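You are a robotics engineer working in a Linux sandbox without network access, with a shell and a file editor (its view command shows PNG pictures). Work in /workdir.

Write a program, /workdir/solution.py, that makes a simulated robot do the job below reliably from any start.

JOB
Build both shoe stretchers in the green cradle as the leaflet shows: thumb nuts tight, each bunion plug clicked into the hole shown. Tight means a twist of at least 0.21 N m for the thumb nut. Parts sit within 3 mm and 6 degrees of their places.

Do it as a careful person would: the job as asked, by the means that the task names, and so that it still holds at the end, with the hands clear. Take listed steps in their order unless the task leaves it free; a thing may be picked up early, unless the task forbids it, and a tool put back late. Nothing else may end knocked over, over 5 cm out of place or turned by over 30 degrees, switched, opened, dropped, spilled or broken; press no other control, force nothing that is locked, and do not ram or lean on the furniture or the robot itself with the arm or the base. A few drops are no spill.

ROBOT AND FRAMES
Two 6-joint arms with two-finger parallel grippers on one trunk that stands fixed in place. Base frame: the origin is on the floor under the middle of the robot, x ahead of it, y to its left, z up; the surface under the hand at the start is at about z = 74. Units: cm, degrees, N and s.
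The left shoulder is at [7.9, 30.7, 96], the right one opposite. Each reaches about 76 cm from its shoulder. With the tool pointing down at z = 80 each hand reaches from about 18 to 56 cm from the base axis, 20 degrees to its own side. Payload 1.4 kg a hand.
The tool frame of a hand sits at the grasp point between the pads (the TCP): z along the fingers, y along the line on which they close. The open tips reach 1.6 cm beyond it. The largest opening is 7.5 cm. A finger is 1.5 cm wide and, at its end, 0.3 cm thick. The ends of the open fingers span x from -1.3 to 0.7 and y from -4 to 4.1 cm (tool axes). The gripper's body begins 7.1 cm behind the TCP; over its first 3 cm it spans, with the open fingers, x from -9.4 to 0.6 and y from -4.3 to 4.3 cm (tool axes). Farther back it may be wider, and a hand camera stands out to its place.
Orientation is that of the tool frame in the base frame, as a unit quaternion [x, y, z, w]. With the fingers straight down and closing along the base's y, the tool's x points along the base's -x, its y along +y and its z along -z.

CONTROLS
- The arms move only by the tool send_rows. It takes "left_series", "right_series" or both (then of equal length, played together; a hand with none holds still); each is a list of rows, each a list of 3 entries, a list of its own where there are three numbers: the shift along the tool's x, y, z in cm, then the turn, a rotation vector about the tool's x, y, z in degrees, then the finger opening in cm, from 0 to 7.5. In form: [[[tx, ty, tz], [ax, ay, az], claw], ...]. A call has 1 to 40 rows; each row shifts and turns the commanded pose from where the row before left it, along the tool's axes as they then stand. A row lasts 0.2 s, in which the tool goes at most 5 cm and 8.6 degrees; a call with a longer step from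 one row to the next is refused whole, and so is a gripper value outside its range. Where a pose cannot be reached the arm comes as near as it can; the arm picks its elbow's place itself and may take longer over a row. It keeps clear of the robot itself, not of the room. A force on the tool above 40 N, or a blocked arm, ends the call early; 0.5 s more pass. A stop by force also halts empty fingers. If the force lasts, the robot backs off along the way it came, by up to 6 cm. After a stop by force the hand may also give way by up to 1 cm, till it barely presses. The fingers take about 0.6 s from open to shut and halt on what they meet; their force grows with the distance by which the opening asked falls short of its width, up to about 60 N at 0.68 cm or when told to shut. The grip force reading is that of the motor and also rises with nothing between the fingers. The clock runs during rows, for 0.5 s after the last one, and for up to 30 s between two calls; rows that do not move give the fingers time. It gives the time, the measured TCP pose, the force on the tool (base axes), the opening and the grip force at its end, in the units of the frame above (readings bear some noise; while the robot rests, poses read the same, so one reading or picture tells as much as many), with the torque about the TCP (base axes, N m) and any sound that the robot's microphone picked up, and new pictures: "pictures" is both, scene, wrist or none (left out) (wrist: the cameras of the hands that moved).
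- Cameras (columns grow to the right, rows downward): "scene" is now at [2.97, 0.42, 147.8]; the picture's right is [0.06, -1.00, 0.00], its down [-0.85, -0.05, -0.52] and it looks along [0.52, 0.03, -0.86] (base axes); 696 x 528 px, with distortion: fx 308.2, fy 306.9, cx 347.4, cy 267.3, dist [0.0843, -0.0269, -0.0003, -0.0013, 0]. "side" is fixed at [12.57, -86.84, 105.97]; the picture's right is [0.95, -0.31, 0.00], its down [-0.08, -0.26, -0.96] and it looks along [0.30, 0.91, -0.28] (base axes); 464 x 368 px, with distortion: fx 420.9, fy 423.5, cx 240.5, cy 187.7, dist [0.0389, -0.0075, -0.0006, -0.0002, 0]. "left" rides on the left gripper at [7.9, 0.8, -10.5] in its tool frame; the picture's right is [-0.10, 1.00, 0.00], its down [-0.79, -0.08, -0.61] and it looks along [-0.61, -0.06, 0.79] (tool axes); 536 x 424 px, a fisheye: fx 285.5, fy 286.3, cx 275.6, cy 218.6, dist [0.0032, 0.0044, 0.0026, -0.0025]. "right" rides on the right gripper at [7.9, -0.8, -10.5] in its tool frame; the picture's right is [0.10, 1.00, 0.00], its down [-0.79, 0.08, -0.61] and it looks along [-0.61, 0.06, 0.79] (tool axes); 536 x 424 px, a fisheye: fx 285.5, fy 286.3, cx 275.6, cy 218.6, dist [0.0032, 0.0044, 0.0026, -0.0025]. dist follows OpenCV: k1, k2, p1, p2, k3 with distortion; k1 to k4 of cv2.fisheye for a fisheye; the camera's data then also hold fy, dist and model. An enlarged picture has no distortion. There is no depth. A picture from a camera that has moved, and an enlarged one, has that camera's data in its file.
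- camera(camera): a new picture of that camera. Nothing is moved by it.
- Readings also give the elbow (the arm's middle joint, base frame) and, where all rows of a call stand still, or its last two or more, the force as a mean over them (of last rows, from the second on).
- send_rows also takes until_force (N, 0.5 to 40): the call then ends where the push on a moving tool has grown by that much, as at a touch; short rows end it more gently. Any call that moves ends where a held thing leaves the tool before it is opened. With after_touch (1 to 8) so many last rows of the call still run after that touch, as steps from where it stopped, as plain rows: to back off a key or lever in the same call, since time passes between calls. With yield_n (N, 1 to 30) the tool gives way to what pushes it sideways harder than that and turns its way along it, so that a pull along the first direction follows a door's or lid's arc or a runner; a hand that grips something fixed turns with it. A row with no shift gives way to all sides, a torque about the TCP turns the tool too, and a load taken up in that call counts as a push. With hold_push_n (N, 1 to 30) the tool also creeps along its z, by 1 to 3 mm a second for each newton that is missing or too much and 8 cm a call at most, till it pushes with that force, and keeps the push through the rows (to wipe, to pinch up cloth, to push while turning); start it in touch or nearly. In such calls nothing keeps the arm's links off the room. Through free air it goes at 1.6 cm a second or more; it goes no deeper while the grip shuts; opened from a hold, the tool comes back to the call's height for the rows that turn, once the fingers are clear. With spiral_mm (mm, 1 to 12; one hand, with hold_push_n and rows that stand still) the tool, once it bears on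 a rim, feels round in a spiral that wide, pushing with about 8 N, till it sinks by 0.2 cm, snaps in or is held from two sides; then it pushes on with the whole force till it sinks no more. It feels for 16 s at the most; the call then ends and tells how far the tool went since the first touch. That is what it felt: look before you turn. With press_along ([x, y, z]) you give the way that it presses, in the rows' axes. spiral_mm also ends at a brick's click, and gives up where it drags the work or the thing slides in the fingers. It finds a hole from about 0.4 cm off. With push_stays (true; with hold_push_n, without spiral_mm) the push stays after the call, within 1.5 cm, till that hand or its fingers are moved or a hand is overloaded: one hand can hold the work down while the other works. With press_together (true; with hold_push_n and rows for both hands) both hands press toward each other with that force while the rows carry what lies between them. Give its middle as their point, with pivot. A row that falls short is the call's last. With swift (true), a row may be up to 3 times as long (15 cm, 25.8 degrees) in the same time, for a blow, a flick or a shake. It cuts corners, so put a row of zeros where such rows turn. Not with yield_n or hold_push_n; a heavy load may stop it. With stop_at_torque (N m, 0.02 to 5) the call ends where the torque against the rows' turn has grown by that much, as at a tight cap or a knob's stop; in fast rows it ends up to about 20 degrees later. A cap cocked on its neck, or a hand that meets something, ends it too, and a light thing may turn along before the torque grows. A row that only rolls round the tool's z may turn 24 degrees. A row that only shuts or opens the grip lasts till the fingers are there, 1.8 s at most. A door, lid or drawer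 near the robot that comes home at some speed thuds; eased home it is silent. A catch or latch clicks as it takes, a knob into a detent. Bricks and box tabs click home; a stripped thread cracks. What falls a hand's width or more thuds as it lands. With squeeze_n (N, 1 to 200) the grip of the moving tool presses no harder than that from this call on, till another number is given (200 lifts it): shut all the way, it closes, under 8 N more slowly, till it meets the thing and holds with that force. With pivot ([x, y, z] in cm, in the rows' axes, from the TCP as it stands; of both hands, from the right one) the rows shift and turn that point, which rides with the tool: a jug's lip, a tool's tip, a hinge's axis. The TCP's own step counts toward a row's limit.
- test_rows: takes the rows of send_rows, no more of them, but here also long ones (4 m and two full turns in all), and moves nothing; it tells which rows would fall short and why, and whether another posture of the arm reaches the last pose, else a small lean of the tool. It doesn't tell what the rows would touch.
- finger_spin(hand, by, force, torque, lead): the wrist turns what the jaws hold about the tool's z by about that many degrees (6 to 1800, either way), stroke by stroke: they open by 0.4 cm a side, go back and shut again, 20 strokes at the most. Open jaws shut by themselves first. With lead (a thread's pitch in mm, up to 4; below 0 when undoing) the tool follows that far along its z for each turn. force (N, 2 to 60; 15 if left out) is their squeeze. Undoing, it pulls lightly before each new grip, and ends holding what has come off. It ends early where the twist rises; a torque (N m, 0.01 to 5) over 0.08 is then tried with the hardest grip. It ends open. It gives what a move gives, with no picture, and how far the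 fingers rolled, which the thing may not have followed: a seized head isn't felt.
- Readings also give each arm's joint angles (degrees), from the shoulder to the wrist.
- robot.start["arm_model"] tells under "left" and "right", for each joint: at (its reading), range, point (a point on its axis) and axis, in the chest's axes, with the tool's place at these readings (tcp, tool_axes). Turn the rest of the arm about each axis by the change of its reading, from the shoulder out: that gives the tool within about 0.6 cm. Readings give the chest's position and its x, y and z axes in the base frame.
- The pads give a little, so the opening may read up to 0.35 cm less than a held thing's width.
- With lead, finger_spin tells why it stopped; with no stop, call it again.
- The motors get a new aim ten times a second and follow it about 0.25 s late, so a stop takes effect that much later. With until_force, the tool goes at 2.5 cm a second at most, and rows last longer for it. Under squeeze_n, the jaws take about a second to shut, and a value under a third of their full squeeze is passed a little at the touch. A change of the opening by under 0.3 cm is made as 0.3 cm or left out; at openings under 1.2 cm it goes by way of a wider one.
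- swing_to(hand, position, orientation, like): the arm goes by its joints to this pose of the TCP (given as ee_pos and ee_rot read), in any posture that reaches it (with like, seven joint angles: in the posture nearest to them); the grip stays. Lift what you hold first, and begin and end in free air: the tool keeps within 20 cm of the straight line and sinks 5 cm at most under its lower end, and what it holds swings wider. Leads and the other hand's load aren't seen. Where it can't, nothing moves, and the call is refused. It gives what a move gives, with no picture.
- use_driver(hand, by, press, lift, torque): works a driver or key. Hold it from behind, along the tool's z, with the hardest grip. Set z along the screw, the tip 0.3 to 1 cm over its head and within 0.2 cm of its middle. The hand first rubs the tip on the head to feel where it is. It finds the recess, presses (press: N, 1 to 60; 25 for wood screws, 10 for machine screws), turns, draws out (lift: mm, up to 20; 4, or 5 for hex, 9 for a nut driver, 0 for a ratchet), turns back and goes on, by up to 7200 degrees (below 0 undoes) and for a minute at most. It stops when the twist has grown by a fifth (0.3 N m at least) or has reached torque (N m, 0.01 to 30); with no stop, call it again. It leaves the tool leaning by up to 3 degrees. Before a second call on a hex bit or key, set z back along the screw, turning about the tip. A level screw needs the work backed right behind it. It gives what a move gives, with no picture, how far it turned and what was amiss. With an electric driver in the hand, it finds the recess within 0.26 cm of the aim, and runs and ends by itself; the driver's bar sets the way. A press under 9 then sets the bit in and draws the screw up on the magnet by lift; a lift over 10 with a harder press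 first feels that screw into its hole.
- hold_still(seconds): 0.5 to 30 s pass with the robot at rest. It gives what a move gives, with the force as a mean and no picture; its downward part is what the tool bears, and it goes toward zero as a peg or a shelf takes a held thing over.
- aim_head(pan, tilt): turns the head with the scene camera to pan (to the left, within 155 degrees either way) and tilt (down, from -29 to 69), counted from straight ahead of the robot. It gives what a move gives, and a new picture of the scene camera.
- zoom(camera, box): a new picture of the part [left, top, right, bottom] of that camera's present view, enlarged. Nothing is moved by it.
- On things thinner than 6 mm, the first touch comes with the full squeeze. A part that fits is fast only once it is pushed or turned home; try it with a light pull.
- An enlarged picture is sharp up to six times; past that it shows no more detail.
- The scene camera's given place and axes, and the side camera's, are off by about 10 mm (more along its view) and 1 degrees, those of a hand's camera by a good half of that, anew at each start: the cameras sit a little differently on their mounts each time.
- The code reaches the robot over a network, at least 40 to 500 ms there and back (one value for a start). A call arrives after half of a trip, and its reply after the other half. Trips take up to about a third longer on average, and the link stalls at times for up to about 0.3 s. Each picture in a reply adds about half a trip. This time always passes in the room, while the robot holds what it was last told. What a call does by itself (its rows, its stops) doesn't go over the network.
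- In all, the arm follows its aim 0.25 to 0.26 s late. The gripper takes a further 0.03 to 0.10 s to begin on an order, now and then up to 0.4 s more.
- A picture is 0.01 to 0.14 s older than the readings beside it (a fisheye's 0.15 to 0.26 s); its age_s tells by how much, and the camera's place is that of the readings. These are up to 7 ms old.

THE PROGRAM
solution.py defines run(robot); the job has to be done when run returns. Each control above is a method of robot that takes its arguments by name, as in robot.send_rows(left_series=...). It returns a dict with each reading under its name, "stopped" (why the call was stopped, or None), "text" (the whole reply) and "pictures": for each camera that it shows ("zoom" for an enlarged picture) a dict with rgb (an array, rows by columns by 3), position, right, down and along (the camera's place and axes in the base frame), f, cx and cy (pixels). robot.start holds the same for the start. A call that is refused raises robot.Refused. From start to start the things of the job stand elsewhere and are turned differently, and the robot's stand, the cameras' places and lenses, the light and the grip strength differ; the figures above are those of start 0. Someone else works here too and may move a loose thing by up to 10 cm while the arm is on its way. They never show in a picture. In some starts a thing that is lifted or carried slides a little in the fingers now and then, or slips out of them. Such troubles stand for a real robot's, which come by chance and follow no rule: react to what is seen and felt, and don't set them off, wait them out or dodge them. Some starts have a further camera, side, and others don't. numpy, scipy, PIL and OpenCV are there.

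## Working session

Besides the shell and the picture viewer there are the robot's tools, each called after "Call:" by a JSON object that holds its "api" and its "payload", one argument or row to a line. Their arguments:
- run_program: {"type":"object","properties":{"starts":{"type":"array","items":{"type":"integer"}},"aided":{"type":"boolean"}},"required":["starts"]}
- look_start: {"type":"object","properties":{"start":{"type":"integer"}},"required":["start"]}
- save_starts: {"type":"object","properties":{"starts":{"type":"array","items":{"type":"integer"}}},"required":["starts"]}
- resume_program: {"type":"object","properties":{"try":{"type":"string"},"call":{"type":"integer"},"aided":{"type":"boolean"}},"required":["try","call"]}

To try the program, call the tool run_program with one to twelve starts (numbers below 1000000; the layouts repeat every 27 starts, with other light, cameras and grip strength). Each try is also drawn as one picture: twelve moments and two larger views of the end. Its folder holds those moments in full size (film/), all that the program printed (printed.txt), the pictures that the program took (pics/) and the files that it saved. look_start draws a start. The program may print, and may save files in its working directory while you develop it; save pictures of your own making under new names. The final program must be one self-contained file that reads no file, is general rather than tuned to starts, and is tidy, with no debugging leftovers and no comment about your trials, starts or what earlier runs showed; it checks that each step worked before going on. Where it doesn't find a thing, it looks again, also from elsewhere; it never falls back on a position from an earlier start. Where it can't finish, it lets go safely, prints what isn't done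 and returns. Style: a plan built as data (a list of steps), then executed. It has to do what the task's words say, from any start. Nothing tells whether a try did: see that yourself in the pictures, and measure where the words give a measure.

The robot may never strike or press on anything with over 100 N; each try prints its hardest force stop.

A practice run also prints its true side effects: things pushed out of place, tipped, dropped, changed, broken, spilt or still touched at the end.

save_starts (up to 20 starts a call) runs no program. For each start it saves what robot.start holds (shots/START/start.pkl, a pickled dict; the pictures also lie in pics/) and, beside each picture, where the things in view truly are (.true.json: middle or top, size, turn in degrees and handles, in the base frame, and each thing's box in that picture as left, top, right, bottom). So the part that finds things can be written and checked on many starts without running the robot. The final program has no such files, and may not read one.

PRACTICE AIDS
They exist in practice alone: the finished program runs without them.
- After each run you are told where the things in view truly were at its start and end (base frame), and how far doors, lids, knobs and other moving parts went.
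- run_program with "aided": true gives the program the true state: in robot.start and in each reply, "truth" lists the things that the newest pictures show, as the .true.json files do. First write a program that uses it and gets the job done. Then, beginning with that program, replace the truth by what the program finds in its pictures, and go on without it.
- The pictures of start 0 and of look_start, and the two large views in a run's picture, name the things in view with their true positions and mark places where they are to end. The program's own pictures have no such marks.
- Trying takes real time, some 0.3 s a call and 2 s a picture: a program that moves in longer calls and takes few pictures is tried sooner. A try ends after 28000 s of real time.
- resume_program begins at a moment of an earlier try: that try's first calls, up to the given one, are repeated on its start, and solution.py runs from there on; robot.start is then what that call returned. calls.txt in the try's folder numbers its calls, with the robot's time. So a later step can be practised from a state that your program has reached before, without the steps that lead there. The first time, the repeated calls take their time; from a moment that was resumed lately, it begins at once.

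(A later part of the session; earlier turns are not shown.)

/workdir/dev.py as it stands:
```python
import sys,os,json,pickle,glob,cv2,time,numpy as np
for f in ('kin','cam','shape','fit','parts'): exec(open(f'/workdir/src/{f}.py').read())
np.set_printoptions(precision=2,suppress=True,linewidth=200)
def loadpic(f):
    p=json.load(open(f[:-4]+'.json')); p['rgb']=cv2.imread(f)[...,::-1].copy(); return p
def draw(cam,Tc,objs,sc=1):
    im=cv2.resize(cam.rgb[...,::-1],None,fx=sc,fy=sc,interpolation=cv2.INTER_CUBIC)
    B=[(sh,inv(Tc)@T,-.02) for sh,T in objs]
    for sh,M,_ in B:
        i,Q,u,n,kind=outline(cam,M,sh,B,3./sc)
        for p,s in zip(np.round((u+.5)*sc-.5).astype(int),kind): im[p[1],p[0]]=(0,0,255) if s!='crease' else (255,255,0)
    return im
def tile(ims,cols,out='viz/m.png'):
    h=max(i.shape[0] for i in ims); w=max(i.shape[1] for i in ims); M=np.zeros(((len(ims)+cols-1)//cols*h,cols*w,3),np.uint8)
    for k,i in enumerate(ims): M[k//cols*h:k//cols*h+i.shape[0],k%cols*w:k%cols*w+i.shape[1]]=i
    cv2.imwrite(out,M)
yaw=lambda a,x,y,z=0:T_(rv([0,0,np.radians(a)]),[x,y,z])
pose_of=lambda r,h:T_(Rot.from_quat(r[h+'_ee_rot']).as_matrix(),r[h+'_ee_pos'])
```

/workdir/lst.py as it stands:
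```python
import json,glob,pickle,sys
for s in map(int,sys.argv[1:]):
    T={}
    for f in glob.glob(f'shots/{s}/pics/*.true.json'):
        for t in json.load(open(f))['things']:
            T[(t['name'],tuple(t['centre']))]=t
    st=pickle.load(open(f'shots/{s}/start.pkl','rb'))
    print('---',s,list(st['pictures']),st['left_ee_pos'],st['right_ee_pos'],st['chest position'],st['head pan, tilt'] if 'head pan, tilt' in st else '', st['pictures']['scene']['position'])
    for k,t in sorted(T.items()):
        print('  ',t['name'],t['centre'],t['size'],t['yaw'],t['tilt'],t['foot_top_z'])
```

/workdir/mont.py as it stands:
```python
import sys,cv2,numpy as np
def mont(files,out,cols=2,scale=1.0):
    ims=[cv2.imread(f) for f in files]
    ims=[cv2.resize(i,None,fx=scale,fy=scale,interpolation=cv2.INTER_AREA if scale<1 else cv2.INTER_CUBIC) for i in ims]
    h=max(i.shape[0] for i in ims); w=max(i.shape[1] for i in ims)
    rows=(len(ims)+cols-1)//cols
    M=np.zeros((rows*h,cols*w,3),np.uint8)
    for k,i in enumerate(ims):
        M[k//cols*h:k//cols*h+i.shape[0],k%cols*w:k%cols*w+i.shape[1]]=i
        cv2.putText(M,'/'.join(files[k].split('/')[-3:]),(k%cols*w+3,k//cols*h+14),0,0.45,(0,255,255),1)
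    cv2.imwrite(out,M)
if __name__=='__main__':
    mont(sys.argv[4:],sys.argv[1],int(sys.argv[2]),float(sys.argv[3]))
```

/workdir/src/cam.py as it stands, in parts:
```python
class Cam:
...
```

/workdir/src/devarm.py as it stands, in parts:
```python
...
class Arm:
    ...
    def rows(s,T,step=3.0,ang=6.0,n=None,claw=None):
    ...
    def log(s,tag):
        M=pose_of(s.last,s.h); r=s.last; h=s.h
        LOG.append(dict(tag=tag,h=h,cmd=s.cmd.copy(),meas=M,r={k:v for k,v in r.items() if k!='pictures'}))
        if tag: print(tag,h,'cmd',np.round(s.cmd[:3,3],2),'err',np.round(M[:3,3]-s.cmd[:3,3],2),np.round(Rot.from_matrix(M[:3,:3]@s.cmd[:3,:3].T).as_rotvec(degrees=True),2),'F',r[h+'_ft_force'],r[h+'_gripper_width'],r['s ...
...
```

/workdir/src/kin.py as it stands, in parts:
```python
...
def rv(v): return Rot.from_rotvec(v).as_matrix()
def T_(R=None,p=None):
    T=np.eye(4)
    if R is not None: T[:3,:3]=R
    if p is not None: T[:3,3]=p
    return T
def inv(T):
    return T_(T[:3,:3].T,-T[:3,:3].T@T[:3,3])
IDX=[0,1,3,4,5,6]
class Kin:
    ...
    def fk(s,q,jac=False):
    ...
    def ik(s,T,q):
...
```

```bash
cd /workdir && python3 lst.py 9 10 11 12 13 14 15 16 | grep -v "toe half" | cut -c1-150; python3 mont.py viz/m.png 3 1 runs/002_start0/pics/00[1-6]_zoom.png; ls runs/006_start3/t | head -100
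```

```text
--- 9 ['scene', 'right', 'left', 'side'] [23.17, 49.76, 96.62] [28.75, -42.37, 96.42] [-0.01, 0.0, 95.99] [21.9, 61.6] [  2.07   2.68 147.44]
   beech heel block [24.9, 60.0, 76.3] [6.2, 5.4, 2.8] -85.0 0 [74.9, 77.7]
   cedar heel block [29.3, -8.6, 76.3] [6.2, 5.4, 2.8] 17.0 0 [74.9, 77.7]
   large bunion plug [24.6, -24.1, 76.0] [2.3, 2.3, 2.2] 163.0 0 [74.9, 77.1]
   large bunion plug [45.7, 64.8, 75.1] [2.3, 2.3, 2.2] 62.0 0 [74.0, 76.2]
   small bunion plug [21.0, 47.2, 74.8] [1.6, 1.6, 2.2] -115.0 90 [73.7, 75.9]
   small bunion plug [36.7, 51.0, 75.7] [1.6, 1.6, 2.2] 170.0 90 [74.9, 76.5]
   small bunion plug [39.1, -30.6, 74.8] [1.6, 1.6, 2.2] 92.0 90 [73.7, 75.9]
   small bunion plug [57.1, -13.9, 75.7] [1.6, 1.6, 2.2] 172.0 90 [74.9, 76.5]
   stretcher spindle [40.0, 1.0, 78.1] [27.0, 5.6, 6.4] 0.0 0 [74.9, 81.3]
   stretcher spindle [40.0, 38.0, 78.1] [27.0, 5.6, 6.4] 0.0 0 [74.9, 81.3]
   thumb nut [29.5, -17.4, 75.8] [2.8, 2.8, 1.8] -139.0 0 [74.9, 76.7]
   thumb nut [30.2, 44.2, 75.8] [2.8, 2.8, 1.8] 133.0 0 [74.9, 76.7]
--- 10 ['scene', 'right', 'left', 'side'] [29.29, 41.72, 96.66] [22.51, -50.0, 98.91] [0.0, -0.0, 96.02] [9.2, 55.4] [  3.32   1.29 148.26]
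   beech heel block [38.2, 34.9, 76.3] [6.2, 5.4, 2.8] 129.0 0 [74.9, 77.7]
   cedar heel block [43.1, -24.5, 76.3] [6.2, 5.4, 2.8] 0.0 0 [74.9, 77.7]
   large bunion plug [32.7, 46.1, 76.0] [2.3, 2.3, 2.2] 57.0 0 [74.9, 77.1]
   large bunion plug [39.7, -30.0, 76.0] [2.3, 2.3, 2.2] -15.0 0 [74.9, 77.1]
   small bunion plug [35.2, -29.6, 75.7] [1.6, 1.6, 2.2] 120.0 90 [74.8, 76.6]
   small bunion plug [60.9, 48.1, 75.7] [1.6, 1.6, 2.2] -138.0 90 [74.8, 76.6]
   small bunion plug [64.1, 43.3, 75.7] [1.6, 1.6, 2.2] -92.0 90 [74.8, 76.6]
   small bunion plug [68.1, -39.0, 75.7] [1.6, 1.6, 2.2] 142.0 90 [74.8, 76.6]
   stretcher spindle [49.7, -13.8, 78.1] [27.0, 5.6, 6.4] -178.0 0 [74.9, 81.3]
   stretcher spindle [50.0, 23.0, 78.1] [27.0, 5.6, 6.4] 0.0 0 [74.9, 81.3]
   thumb nut [35.5, -36.0, 75.8] [2.8, 2.8, 1.8] 68.0 0 [74.9, 76.7]
   thumb nut [50.1, 48.0, 75.8] [2.8, 2.8, 1.8] 67.0 0 [74.9, 76.7]
--- 11 ['scene', 'right', 'left', 'side'] [26.55, 46.05, 96.59] [30.45, -13.24, 99.24] [-0.01, 0.02, 96.0] [9.5, 58.7] [  2.9    1.26 147.82]
   beech heel block [45.1, 42.2, 76.3] [6.2, 5.4, 2.8] -149.0 0 [74.9, 77.7]
   cedar heel block [44.9, -17.1, 76.3] [6.2, 5.4, 2.8] 90.0 0 [74.9, 77.7]
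   large bunion plug [33.6, -30.3, 75.1] [2.3, 2.3, 2.2] 173.0 0 [74.0, 76.2]
   large bunion plug [36.6, 57.6, 76.0] [2.3, 2.3, 2.2] 95.0 0 [74.9, 77.1]
   small bunion plug [38.5, 51.3, 75.7] [1.6, 1.6, 2.2] 24.0 90 [74.9, 76.5]
   small bunion plug [44.3, 61.4, 74.8] [1.6, 1.6, 2.2] 95.0 90 [73.7, 75.9]
   small bunion plug [49.6, -28.6, 75.7] [1.6, 1.6, 2.2] 57.0 90 [74.9, 76.5]
   small bunion plug [67.7, -7.6, 75.7] [1.6, 1.6, 2.2] -145.0 90 [74.9, 76.5]
   stretcher spindle [50.0, -4.0, 78.1] [27.0, 5.6, 6.4] 0.0 0 [74.9, 81.3]
   stretcher spindle [50.0, 33.0, 78.1] [27.0, 5.6, 6.4] 0.0 0 [74.9, 81.3]
   thumb nut [31.4, 49.6, 75.4] [2.8, 2.8, 1.8] -90.0 90 [73.6, 77.1]
   thumb nut [37.9, -15.4, 75.8] [2.8, 2.8, 1.8] -71.0 0 [74.9, 76.7]
--- 12 ['scene', 'right', 'left', 'side'] [25.68, 46.97, 96.57] [27.02, -45.82, 96.53] [-0.01, 0.02, 96.0] [11.2, 49.5] [  3.96   1.69 149.13]
   beech heel block [45.3, 40.9, 76.3] [6.2, 5.4, 2.8] -96.0 0 [74.9, 77.7]
   cedar heel block [49.8, -19.6, 76.3] [6.2, 5.4, 2.8] 157.0 0 [74.9, 77.7]
   large bunion plug [43.1, -17.9, 76.0] [2.3, 2.3, 2.2] -72.0 0 [74.9, 77.1]
   large bunion plug [52.7, 43.5, 76.0] [2.3, 2.3, 2.2] 130.0 0 [74.9, 77.1]
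   small bunion plug [40.9, -26.7, 75.7] [1.6, 1.6, 2.2] -172.0 90 [74.9, 76.5]
   small bunion plug [42.0, 57.0, 75.7] [1.6, 1.6, 2.2] -167.0 90 [74.9, 76.5]
   small bunion plug [42.1, 49.4, 75.7] [1.6, 1.6, 2.2] -176.0 90 [74.9, 76.5]
   small bunion plug [60.1, -30.5, 74.8] [1.6, 1.6, 2.2] -19.0 90 [74.0, 75.6]
   stretcher spindle [55.0, -4.0, 78.1] [27.0, 5.6, 6.4] 0.0 0 [74.9, 81.3]
   stretcher spindle [55.0, 33.0, 78.1] [27.0, 5.6, 6.4] 0.0 0 [74.9, 81.3]
   thumb nut [38.6, -11.8, 75.8] [2.8, 2.8, 1.8] -1.0 0 [74.9, 76.7]
   thumb nut [38.8, 38.9, 75.8] [2.8, 2.8, 1.8] -16.0 0 [74.9, 76.7]
--- 13 ['scene', 'right', 'left', 'side'] [35.43, 23.36, 96.75] [29.13, -42.35, 96.51] [0.0, -0.01, 95.98] [11.5, 57.6] [  2.98   1.54 147.96]
   beech heel block [36.3, 47.1, 76.3] [6.2, 5.4, 2.8] -154.0 0 [74.9, 77.7]
   cedar heel block [46.0, -6.7, 76.3] [6.2, 5.4, 2.8] 158.0 0 [74.9, 77.7]
   large bunion plug [31.0, 7.4, 75.1] [2.3, 2.3, 2.2] -175.0 0 [74.0, 76.2]
   large bunion plug [47.8, 49.9, 76.0] [2.3, 2.3, 2.2] -53.0 0 [74.9, 77.1]
   small bunion plug [33.7, -24.0, 75.7] [1.6, 1.6, 2.2] 71.0 90 [74.9, 76.5]
   small bunion plug [42.6, 56.2, 75.7] [1.6, 1.6, 2.2] 77.0 90 [74.9, 76.5]
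   small bunion plug [48.8, 43.8, 75.7] [1.6, 1.6, 2.2] -115.0 90 [74.9, 76.5]
   small bunion plug [65.9, -25.8, 74.8] [1.6, 1.6, 2.2] 18.0 90 [74.0, 75.6]
   stretcher spindle [50.0, 1.0, 78.1] [27.0, 5.6, 6.4] 0.0 0 [74.9, 81.3]
   stretcher spindle [50.0, 38.0, 78.1] [27.0, 5.6, 6.4] 0.0 0 [74.9, 81.3]
   thumb nut [35.9, -17.2, 75.8] [2.8, 2.8, 1.8] 170.0 0 [74.9, 76.7]
   thumb nut [69.3, 44.4, 75.3] [2.8, 2.8, 1.8] -75.0 55 [73.3, 77.4]
--- 14 ['scene', 'right', 'left', 'side'] [31.11, 24.43, 96.65] [28.62, -42.63, 99.48] [0.01, -0.0, 96.0] [28.3, 57.8] [  2.19   3.66 147.93]
   beech heel block [34.7, 46.6, 76.3] [6.2, 5.4, 2.8] 124.0 0 [74.9, 77.7]
   cedar heel block [41.9, -6.6, 76.3] [6.2, 5.4, 2.8] -83.0 0 [74.9, 77.7]
   large bunion plug [26.1, 37.0, 75.1] [2.3, 2.3, 2.2] 146.0 0 [74.0, 76.2]
   large bunion plug [28.6, -23.2, 76.0] [2.3, 2.3, 2.2] -78.0 0 [74.9, 77.1]
   small bunion plug [35.5, -11.9, 75.7] [1.6, 1.6, 2.2] 157.0 90 [74.9, 76.5]
   small bunion plug [40.9, 49.7, 75.7] [1.6, 1.6, 2.2] 11.0 90 [74.9, 76.5]
   small bunion plug [55.9, 63.0, 75.7] [1.6, 1.6, 2.2] -3.0 90 [74.9, 76.5]
   small bunion plug [71.0, -7.9, 74.8] [1.6, 1.6, 2.2] 136.0 90 [73.7, 75.9]
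   stretcher spindle [45.0, 1.0, 78.1] [27.0, 5.6, 6.4] 0.0 0 [74.9, 81.3]
   stretcher spindle [45.0, 38.0, 78.1] [27.0, 5.6, 6.4] 0.0 0 [74.9, 81.3]
   thumb nut [27.7, 61.5, 75.8] [2.8, 2.8, 1.8] -164.0 0 [74.9, 76.7]
   thumb nut [30.1, -12.5, 75.8] [2.8, 2.8, 1.8] 41.0 0 [74.9, 76.7]
--- 15 ['scene', 'right', 'left', 'side'] [26.63, 5.66, 96.81] [31.44, -23.77, 100.27] [-0.01, -0.0, 96.0] [2.5, 62.3] [  2.49   0.31 147.35]
   beech heel block [33.1, 33.5, 76.3] [6.2, 5.4, 2.8] 0.0 0 [74.9, 77.7]
   cedar heel block [36.9, -27.1, 76.3] [6.2, 5.4, 2.8] 94.0 0 [74.9, 77.7]
   large bunion plug [31.2, 40.6, 76.0] [2.3, 2.3, 2.2] -45.0 0 [74.9, 77.1]
   large bunion plug [43.7, -40.2, 75.1] [2.3, 2.3, 2.2] 13.0 0 [74.0, 76.2]
   small bunion plug [23.9, 30.8, 75.7] [1.6, 1.6, 2.2] -33.0 90 [74.9, 76.5]
   small bunion plug [31.7, 28.1, 75.7] [1.6, 1.6, 2.2] 114.0 90 [74.9, 76.5]
   small bunion plug [40.4, -33.2, 75.7] [1.6, 1.6, 2.2] 91.0 90 [74.9, 76.5]
   small bunion plug [57.3, -18.9, 75.7] [1.6, 1.6, 2.2] -13.0 90 [74.9, 76.5]
   stretcher spindle [40.0, -14.0, 78.1] [27.0, 5.6, 6.4] 0.0 0 [74.9, 81.3]
   stretcher spindle [40.0, 23.0, 78.1] [27.0, 5.6, 6.4] 0.0 0 [74.9, 81.3]
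   thumb nut [22.8, 43.0, 75.8] [2.8, 2.8, 1.8] 26.0 0 [74.9, 76.7]
   thumb nut [32.0, -41.4, 74.9] [2.8, 2.8, 1.8] 30.0 0 [74.0, 75.8]
--- 16 ['scene', 'right', 'left', 'side'] [37.04, 19.63, 96.71] [28.46, -42.79, 96.45] [-0.01, 0.0, 96.02] [31.4, 53.2] [  2.48   4.32 148.58]
   beech heel block [38.7, 61.6, 76.3] [6.2, 5.4, 2.8] -81.0 0 [74.9, 77.7]
   cedar heel block [50.3, -8.3, 76.3] [6.2, 5.4, 2.8] 173.0 0 [74.9, 77.7]
   large bunion plug [49.9, 44.2, 76.0] [2.3, 2.3, 2.2] -114.0 0 [74.9, 77.1]
   large bunion plug [51.4, -16.5, 76.0] [2.3, 2.3, 2.2] 2.0 0 [74.9, 77.1]
   small bunion plug [43.0, -18.0, 75.7] [1.6, 1.6, 2.2] -117.0 90 [74.9, 76.5]
   small bunion plug [45.8, 55.6, 75.7] [1.6, 1.6, 2.2] -38.0 90 [74.9, 76.5]
   small bunion plug [53.1, 47.8, 75.7] [1.6, 1.6, 2.2] -2.0 90 [74.9, 76.5]
   small bunion plug [74.3, -10.9, 75.1] [1.6, 1.6, 2.2] 152.0 180 [74.0, 76.2]
   stretcher spindle [55.0, 1.0, 78.1] [27.0, 5.6, 6.4] 0.0 0 [74.9, 81.3]
   stretcher spindle [55.0, 38.0, 78.1] [27.0, 5.6, 6.4] 0.0 0 [74.9, 81.3]
   thumb nut [36.3, -17.3, 75.4] [2.8, 2.8, 1.8] -90.0 90 [73.5, 77.3]
   thumb nut [38.6, 45.8, 75.8] [2.8, 2.8, 1.8] 143.0 0 [74.9, 76.7]
101_fing.png
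103_fing.png
105_fing.png
10_toe_top_full.png
11_toe_top.png
15_toe_side_full.png
16_toe_side.png
20_toe_side2_full.png
21_toe_side2.png
25_toe_back_full.png
26_toe_back.png
2_cr.png
30_plate_top_full.png
31_plate_top.png
35_plate_side_full.png
36_plate_side.png
3_spL.png
40_block_top_full.png
41_block_top.png
45_block_side_full.png
46_block_side.png
4_rackL.png
50_block_side2_full.png
51_block_side2.png
55_heel_top_full.png
56_heel_top.png
5_spR.png
60_heel_side_full.png
61_heel_side.png
65_plugs_full.png
66_plugs.png
6_rackR.png
70_plugs2_full.png
71_plugs2.png
75_nut_full.png
76_nut.png
80_pocket_full.png
81_pocket.png
85_pocket_side_full.png
86_pocket_side.png
90_rails_full.png
91_rails.png
95_rails_side_full.png
96_rails_side.png
99_fing.png
```

View /workdir/viz/m.png

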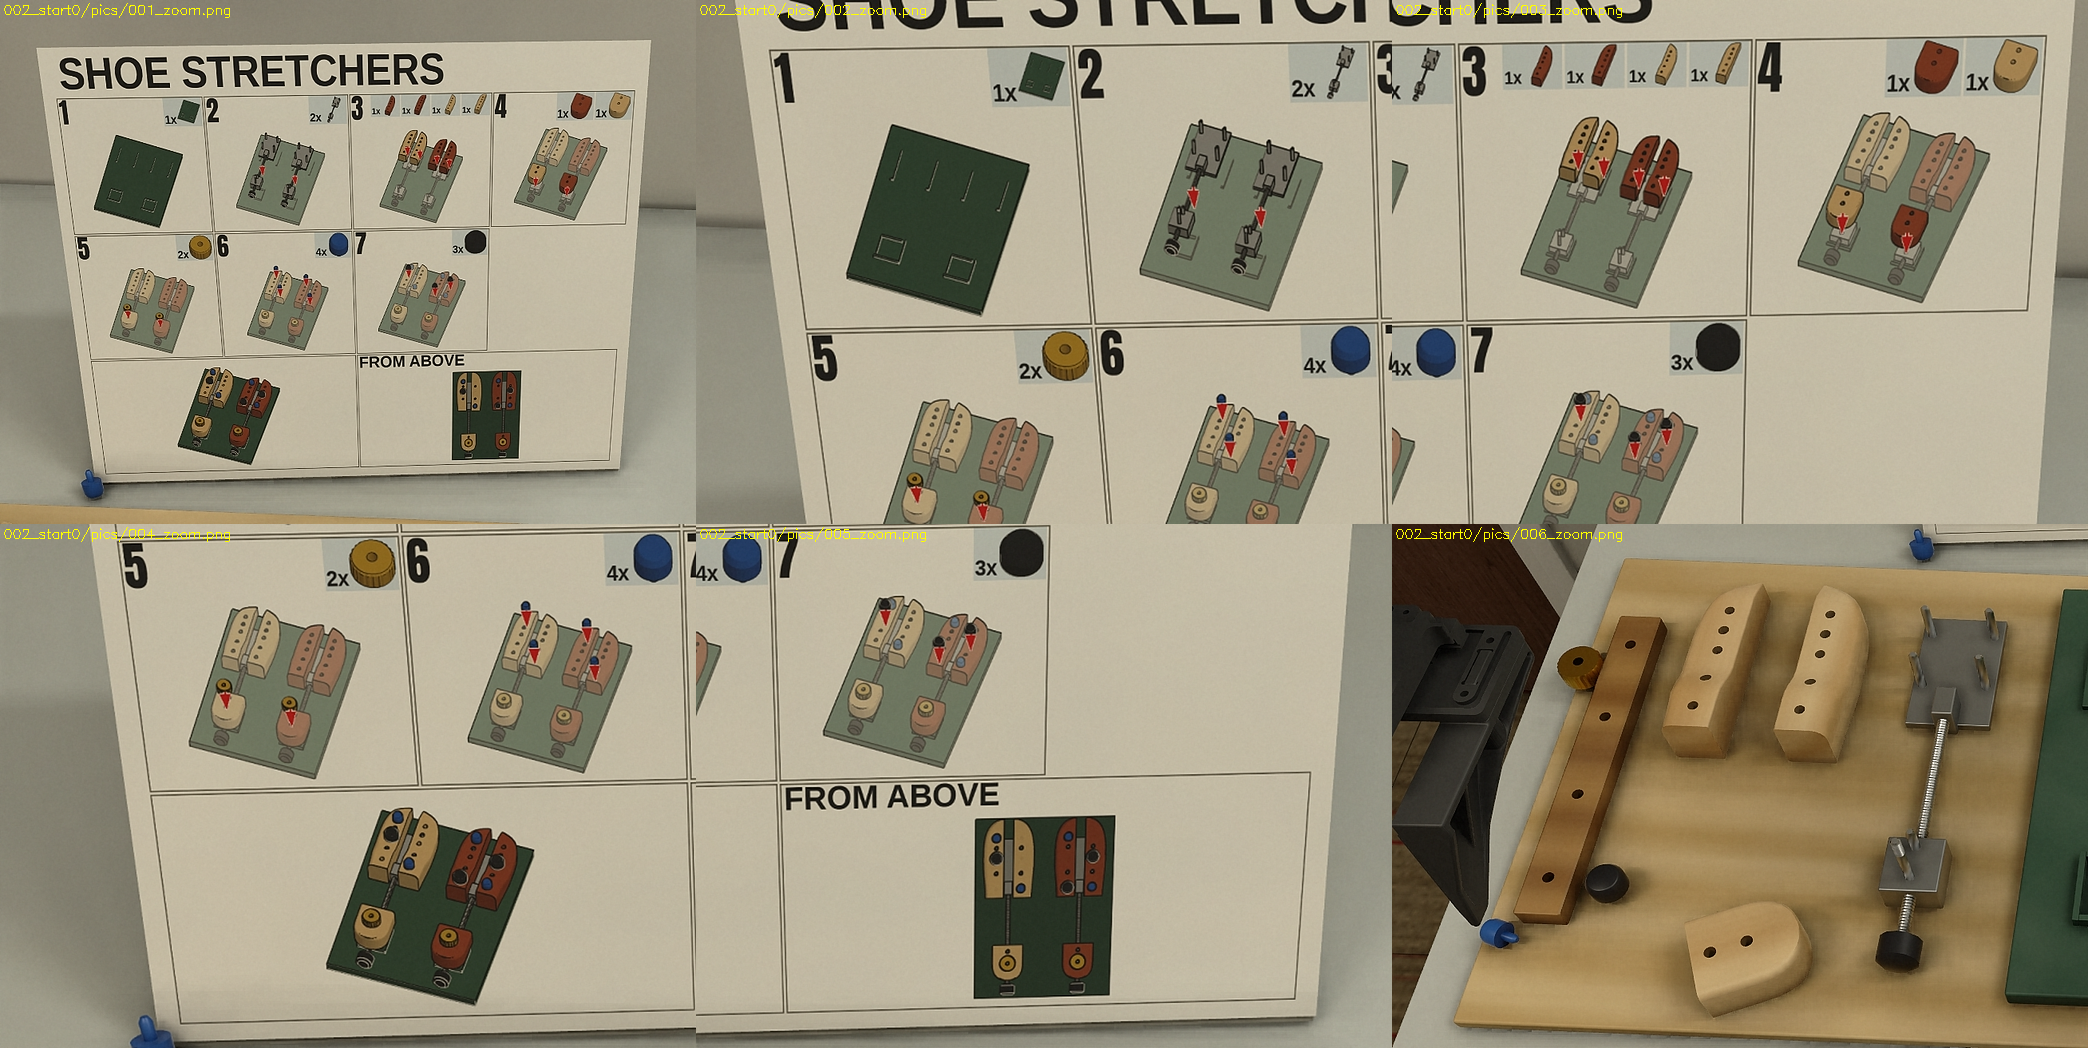

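```bash
cd /workdir && cat > b1.py <<'EOF'
from dev import *
st=pickle.load(open('shots/0/start.pkl','rb'))
for h in ('left',): print(st['arm_model'][h])
for run,s in (('007_start0',0),('006_start3',3)):
  L=pickle.load(open(f'runs/{run}/log.pkl','rb')); st=pickle.load(open(f'shots/{s}/start.pkl','rb'))
  for h in ('left','right'):
    K=Kin(st['arm_model'][h],np.array(st['chest position'])); D=[e for e in L if 'cmd' in e and e['h']==h]; rows=[]
    for a,b in zip(D,D[1:]):
        q=np.radians(np.array(b['r'][h+'_joint angles'])[IDX]); q=K.ik(b['meas'],q)[0]; qc,e=K.ik(b['cmd'],q)
        A,B=a['cmd'],b['cmd']; t=.85
        U=T_(A[:3,:3]@rv(t*Rot.from_matrix(A[:3,:3].T@B[:3,:3]).as_rotvec()),A[:3,3]*(1-t)+t*B[:3,3]); qp=K.ik(U,qc)[0]
        T,J,P=K.fk(q,True); rows.append((np.degrees(qc-q),np.degrees(qc-qp),J,P,T,e))
    if len(rows)<10: continue
    for j in range(6):
        X=[];y=[]
        for lag,dq,J,P,T,e in rows:
            if abs(dq[j])>1. and abs(lag[j])<3:
                ax=J[3:,j]; m=lambda p:np.cross(p-P[j],[0,0,-1])@ax/30
                X.append([np.sign(dq[j]),m(T[:3,3]-10*T[:3,2]),1]); y.append(lag[j])
        X=np.array(X);y=np.array(y)
        if len(y)<5: continue
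        c=np.linalg.solve(X.T@X+1e-2*np.eye(3),X.T@y); print(run,h,j,len(y),c,'rms',np.std(y-X@c).round(2))
EOF
python3 b1.py
```

```text
{'at': [-20.84, 6.38, 0.0, 101.74, 72.11, 90.61, -20.78], 'range': [[-148.0, 173.0], [-88.0, 118.0], [0.0, 0.0], [2.0, 175.0], [-88.0, 88.0], [2.0, 178.0], [-118.0, 118.0]], 'point': [[6.0, 30.0, -4.09], [7.87, 30.71, 0.0], [7.87, 30.71, 0.0], [10.61, 31.75, 26.24], [34.12, 40.7, 24.32], [37.78, 42.1, 16.9], [34.06, 40.72, 13.39]], 'axis': [[0.0, 0.0, -1.0], [-0.3558, 0.9346, 0.0], [0.0, 0.0, 0.0], [-0.3558, 0.9346, 0.0], [-0.3558, 0.9346, 0.0], [0.9346, 0.3558, -0.004], [0.0075, -0.0086, 0.9999]], 'slides': [False, False, False, False, False, False, False], 'tcp': [29.56, 40.83, 0.32], 'tool_axes': [[-1.0, -0.0011, 0.0075], [-0.001, 1.0, 0.0086], [-0.0075, 0.0086, -0.9999]]}
007_start0 left 0 31 [ 0.36  0.   -0.09] rms 0.15
007_start0 left 1 30 [ 0.65  0.36 -0.39] rms 0.19
007_start0 left 2 32 [ 0.57 -0.58  0.52] rms 0.34
007_start0 left 3 34 [ 0.38  0.38 -0.14] rms 0.22
007_start0 left 4 28 [ 0.43 -2.45  0.02] rms 0.25
007_start0 left 5 36 [0.48 0.18 0.2 ] rms 0.21
007_start0 right 0 25 [0.23 0.   0.12] rms 0.08
007_start0 right 1 26 [ 0.63  0.72 -0.86] rms 0.28
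007_start0 right 2 31 [ 0.57 -1.03  0.71] rms 0.49
007_start0 right 3 32 [ 0.62  0.95 -0.22] rms 0.34
007_start0 right 4 19 [ 0.36 -0.25  0.21] rms 0.18
007_start0 right 5 30 [ 0.38  0.13 -0.  ] rms 0.24
006_start3 left 0 17 [ 0.26  0.   -0.02] rms 0.11
006_start3 left 1 23 [ 0.69 -0.09  0.31] rms 0.34
006_start3 left 2 44 [ 0.61  0.43 -0.44] rms 0.28
006_start3 left 3 48 [ 0.47  0.02 -0.05] rms 0.25
006_start3 left 4 12 [ 0.49 -0.42 -0.01] rms 0.12
006_start3 left 5 22 [ 0.49 -1.27  0.02] rms 0.16
```

```bash
cd /workdir && cat > b2.py <<'EOF'
from dev import *
from scipy.optimize import minimize
A=pickle.load(open('a2.pkl','rb')); st=pickle.load(open('shots/0/start.pkl','rb'))
def skew(v): return np.array([[0,-v[2],v[1]],[v[2],0,-v[0]],[-v[1],v[0],0]])
def frames(K,q):
    T=np.eye(4); F=[T]
    for i in range(6):
        R=rv(K.a[i]*(q[i]-K.q0[i])); T=T@T_(R,K.p[i]-R@K.p[i]); F.append(T)
    return F
data={}
for h in ('left','right'):
    K=Kin(st['arm_model'][h],np.array(st['chest position'])); D=[o for o in A if o['h']==h]; X=inv(pose_of(st,h))@Cam(st['pictures'][h]).T; Ph=[];Y=[]
    for o in D:
        R=o['read']@inv(X); Tt=o['true']@o['G']; q=np.radians(np.array(o['r'][h+'_joint angles'])[IDX]); q=K.ik(R,q)[0]; lag=K.ik(o['cmd'],q)[0]-q
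        T,J,P=K.fk(q,True); F=frames(K,q); p=T[:3,3]
        def blk(R,c): return np.r_[np.c_[R,-skew(p-c)@R],np.c_[np.zeros((3,3)),R]]
        g=np.array([np.cross(p-10*T[:3,2]-P[j],[0,0,-1])@J[3:,j]/30 for j in range(6)])
        b0=blk(np.eye(3),P[0]); links=[blk(F[i+1][:3,:3],P[i]) for i in range(5)]; tl=blk(T[:3,:3],p)
        Ph.append([b0[:,:3],b0[:,3:],J,J*g,J*np.clip(np.degrees(lag)/np.array([.4,1,1,.5,.5,.5]),-1,1),J*(q-K.q0),np.c_[J*np.sin(q),J*np.cos(q)],np.c_[J*np.sin(2*q),J*np.cos(2*q)],np.hstack([l[:,:3] for l in links]),np.hstack([l[:,3:] for l in links]),tl[:,:3],tl[:,3:],J*np.tanh(g*20)])
        Y.append(np.r_[Tt[:3,3]-R[:3,3],Rot.from_matrix(Tt[:3,:3]@R[:3,:3].T).as_rotvec()])
    data[h]=([np.vstack([p[k] for p in Ph]) for k in range(len(Ph[0]))],np.concatenate(Y))
names='baset baser off grav back scale sin1 sin2 linkt linkr toolt toolr gsign nt nr'.split()
def nll(x,show=False):
    s=np.exp(x); tot=0
    for h,(B,y) in data.items():
        C=sum(s[k]**2*b@b.T for k,b in enumerate(B))+np.diag(np.tile(np.r_[[s[-2]]*3,[s[-1]]*3],len(y)//6)**2)
        Lc=np.linalg.cholesky(C); z=np.linalg.solve(Lc,y); tot+=.5*z@z+np.log(np.diag(Lc)).sum()
        if show:
            al=np.linalg.solve(C,y)
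            for k,b in enumerate(B): print(h,names[k],(s[k]**2*b.T@al)*(1 if names[k][-1]=='t' else 57.3))
    return tot
x0=np.log([.5,.01,.02,.01,.003,.005,.005,.003,.1,.003,.2,.005,.002,.05,.002])
r=minimize(nll,x0,method='L-BFGS-B',bounds=[(-10,1)]*len(x0)); print(r.fun,{n:round(float(np.exp(v)*(1 if n[-1]=='t' else 57.3)),3) for n,v in zip(names,r.x)}); nll(r.x,True)
EOF
python3 b2.py
```

```text
-1524.1619144914391 {'baset': 0.916, 'baser': 0.876, 'off': 4.648, 'grav': 0.878, 'back': 0.145, 'scale': 2.748, 'sin1': 5.26, 'sin2': 1.751, 'linkt': 0.004, 'linkr': 0.126, 'toolt': 0.209, 'toolr': 0.114, 'gsign': 0.099, 'nt': 0.071, 'nr': 0.149}
left baset [ 1.8  -0.14 -0.87]
left baser [ 0.09 -1.34  0.04]
left off [-1.1   3.52 12.69  3.98 -0.3   0.44]
left grav [ 0.   -1.17  1.28 -0.24 -0.29  0.02]
left back [-0.25 -0.05 -0.08 -0.08 -0.13 -0.14]
left scale [ 0.44 -1.5  -5.23  1.2  -0.4  -0.31]
left sin1 [  0.87  -2.67 -20.46   3.12   0.24   0.41   0.51   0.06   2.1   -0.07   0.62  -0.06]
left sin2 [-0.79  1.74 -3.89 -0.08 -0.15 -0.03  0.12 -1.85 -5.14  2.37 -0.03  0.09]
left linkt [-0. -0. -0. -0.  0.  0. -0. -0.  0. -0. -0.  0. -0.  0. -0.]
left linkr [ 0.09  0.03  0.    0.05  0.02 -0.08  0.04  0.03 -0.07  0.    0.    0.02  0.05 -0.13 -0.02]
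left toolt [-0.15  0.08  0.05]
left toolr [ 0.04  0.05 -0.  ]
left gsign [ 0.    0.    0.01 -0.   -0.01  0.  ]
right baset [ 0.45  0.14 -0.81]
right baser [ 0.17 -1.11  0.01]
right off [ 0.31  0.66 -0.71  1.14  1.06 -1.13]
right grav [ 0.   -0.07  0.69  0.33  0.12  0.02]
right back [-0.26 -0.08 -0.08 -0.07 -0.14 -0.14]
right scale [-0.69 -1.07 -0.65 -0.41  0.25 -0.56]
right sin1 [-0.73 -1.11 -0.37  0.38  0.69  0.79  0.68  1.17  0.83  1.31 -0.08 -0.76]
right sin2 [ 0.54  0.62 -0.41 -0.34  0.52 -0.17 -0.68 -1.14 -0.22  0.12  0.19  0.22]
right linkt [-0. -0. -0.  0. -0. -0. -0. -0.  0. -0. -0.  0. -0.  0.  0.]
right linkr [ 0.12  0.01  0.    0.06  0.01  0.03  0.17  0.02 -0.08 -0.01  0.    0.09  0.   -0.02 -0.01]
right toolt [-0.37  0.22 -0.19]
right toolr [ 0.17  0.02 -0.01]
right gsign [ 0.    0.   -0.   -0.15 -0.    0.01]
```

```bash
cd /workdir && cat >> b2.py <<'EOF'
def loo(x):
    s=np.exp(x); out={}
    for h,(B,y) in data.items():
        C=sum(s[k]**2*b@b.T for k,b in enumerate(B))+np.diag(np.tile(np.r_[[s[-2]]*3,[s[-1]]*3],len(y)//6)**2); Ci=np.linalg.inv(C); al=Ci@y
        out[h]=np.array([np.linalg.solve(Ci[i:i+6,i:i+6],al[i:i+6]) for i in range(0,len(y),6)])*np.r_[1,1,1,[57.3]*3]
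    return out
for it in range(2):
    R=loo(x0 if it==0 else r.x)
    for h in R:
        bad=np.abs(R[h]/np.r_[[.3]*3,[.8]*3]).max(1)>1; print(h,np.flatnonzero(bad),R[h][bad],np.sqrt((R[h][~bad]**2).mean(0)))
        k=np.repeat(~bad,6); data[h]=([b[k] for b in data[h][0]],data[h][1][k])
    r=minimize(nll,x0,method='L-BFGS-B',bounds=[(-10,1)]*len(x0)); print(r.fun,{n:round(float(np.exp(v)*(1 if n[-1]=='t' else 57.3)),3) for n,v in zip(names,r.x)})
nll(r.x,True)
EOF
python3 b2.py | tail -n +28
```

```text
left [ 0  2 19 21 25] [[ 0.4   0.12  0.33  0.21 -0.95 -0.51]
 [ 0.33 -0.33  0.33 -0.6  -0.54 -0.4 ]
 [-1.51  0.2  -1.75  0.25  3.64  0.16]
 [ 0.08 -0.02  0.45 -0.16 -0.74  0.12]
 [ 0.36 -0.    0.14  0.09  0.32 -0.04]] [0.11 0.09 0.08 0.13 0.19 0.18]
right [] [] [0.08 0.07 0.07 0.12 0.19 0.19]
-1544.4019492315497 {'baset': 0.891, 'baser': 0.845, 'off': 1.498, 'grav': 0.494, 'back': 0.145, 'scale': 0.562, 'sin1': 0.213, 'sin2': 0.003, 'linkt': 0.001, 'linkr': 0.135, 'toolt': 0.218, 'toolr': 0.141, 'gsign': 0.079, 'nt': 0.066, 'nr': 0.136}
left [] [] [0.09 0.08 0.05 0.11 0.14 0.16]
right [] [] [0.07 0.07 0.06 0.12 0.18 0.18]
-1544.4019492315497 {'baset': 0.891, 'baser': 0.845, 'off': 1.498, 'grav': 0.494, 'back': 0.145, 'scale': 0.562, 'sin1': 0.213, 'sin2': 0.003, 'linkt': 0.001, 'linkr': 0.135, 'toolt': 0.218, 'toolr': 0.141, 'gsign': 0.079, 'nt': 0.066, 'nr': 0.136}
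left baset [ 1.87 -0.14 -0.57]
left baser [ 0.1  -1.37  0.05]
left off [-0.17  1.43  0.01  3.79 -0.31  0.3 ]
left grav [ 0.   -0.48  0.45  0.21  0.07  0.  ]
left back [-0.27 -0.08 -0.08 -0.05 -0.12 -0.11]
left scale [-0.03 -0.09 -0.65 -0.83 -0.52 -0.07]
left sin1 [-0.06 -0.01 -0.04  0.08  0.12  0.05 -0.06 -0.01  0.1   0.2   0.07  0.21]
left sin2 [-0. -0.  0.  0.  0.  0. -0. -0.  0.  0. -0.  0.]
left linkt [-0. -0. -0.  0.  0.  0. -0. -0.  0. -0. -0.  0. -0.  0.  0.]
left linkr [ 0.11  0.05  0.   -0.01  0.01 -0.07  0.14  0.05 -0.03 -0.01  0.03 -0.01  0.04 -0.11 -0.03]
left toolt [-0.18  0.09 -0.05]
left toolr [-0.07  0.13 -0.01]
left gsign [ 0.    0.    0.   -0.01  0.03  0.  ]
right baset [ 0.44  0.13 -0.78]
right baser [ 0.15 -1.11  0.09]
right off [ 0.29  0.7  -0.81  1.53  1.5  -1.39]
right grav [0.   0.07 0.43 0.46 0.11 0.01]
right back [-0.26 -0.09 -0.08 -0.08 -0.14 -0.13]
right scale [-0.06 -0.29 -0.64 -0.97 -0.53 -0.02]
right sin1 [ 0.03  0.02  0.17 -0.04  0.03 -0.06  0.04  0.11  0.09  0.13  0.08 -0.21]
right sin2 [ 0.  0.  0.  0.  0. -0. -0.  0. -0.  0. -0. -0.]
right linkt [-0. -0. -0. -0. -0. -0. -0. -0.  0. -0. -0.  0. -0.  0.  0.]
right linkr [ 0.12  0.01  0.    0.09  0.01  0.03  0.18  0.01 -0.09 -0.03  0.01  0.12 -0.01 -0.04 -0.  ]
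right toolt [-0.36  0.21 -0.23]
right toolr [ 0.2   0.02 -0.02]
right gsign [ 0.    0.   -0.   -0.12 -0.01  0.  ]
```

```bash
cd /workdir && python3 mont.py viz/m.png 3 1.2 runs/006_start3/t/66_plugs.png runs/006_start3/t/71_plugs2.png runs/006_start3/t/76_nut.png runs/006_start3/t/65_plugs_full.png runs/006_start3/t/70_plugs2_full.png runs/006_start3/t/75_nut_full.png; python3 mont.py viz/m2.png 4 1 shots/{0,1,2,3,5,8,13,15}/pics/000_side.png;  python3 mont.py viz/m3.png 3 0.9 shots/{1,3,7,9,12,14,15,16,10}/pics/000_scene.png
```

```text
(no output)
```

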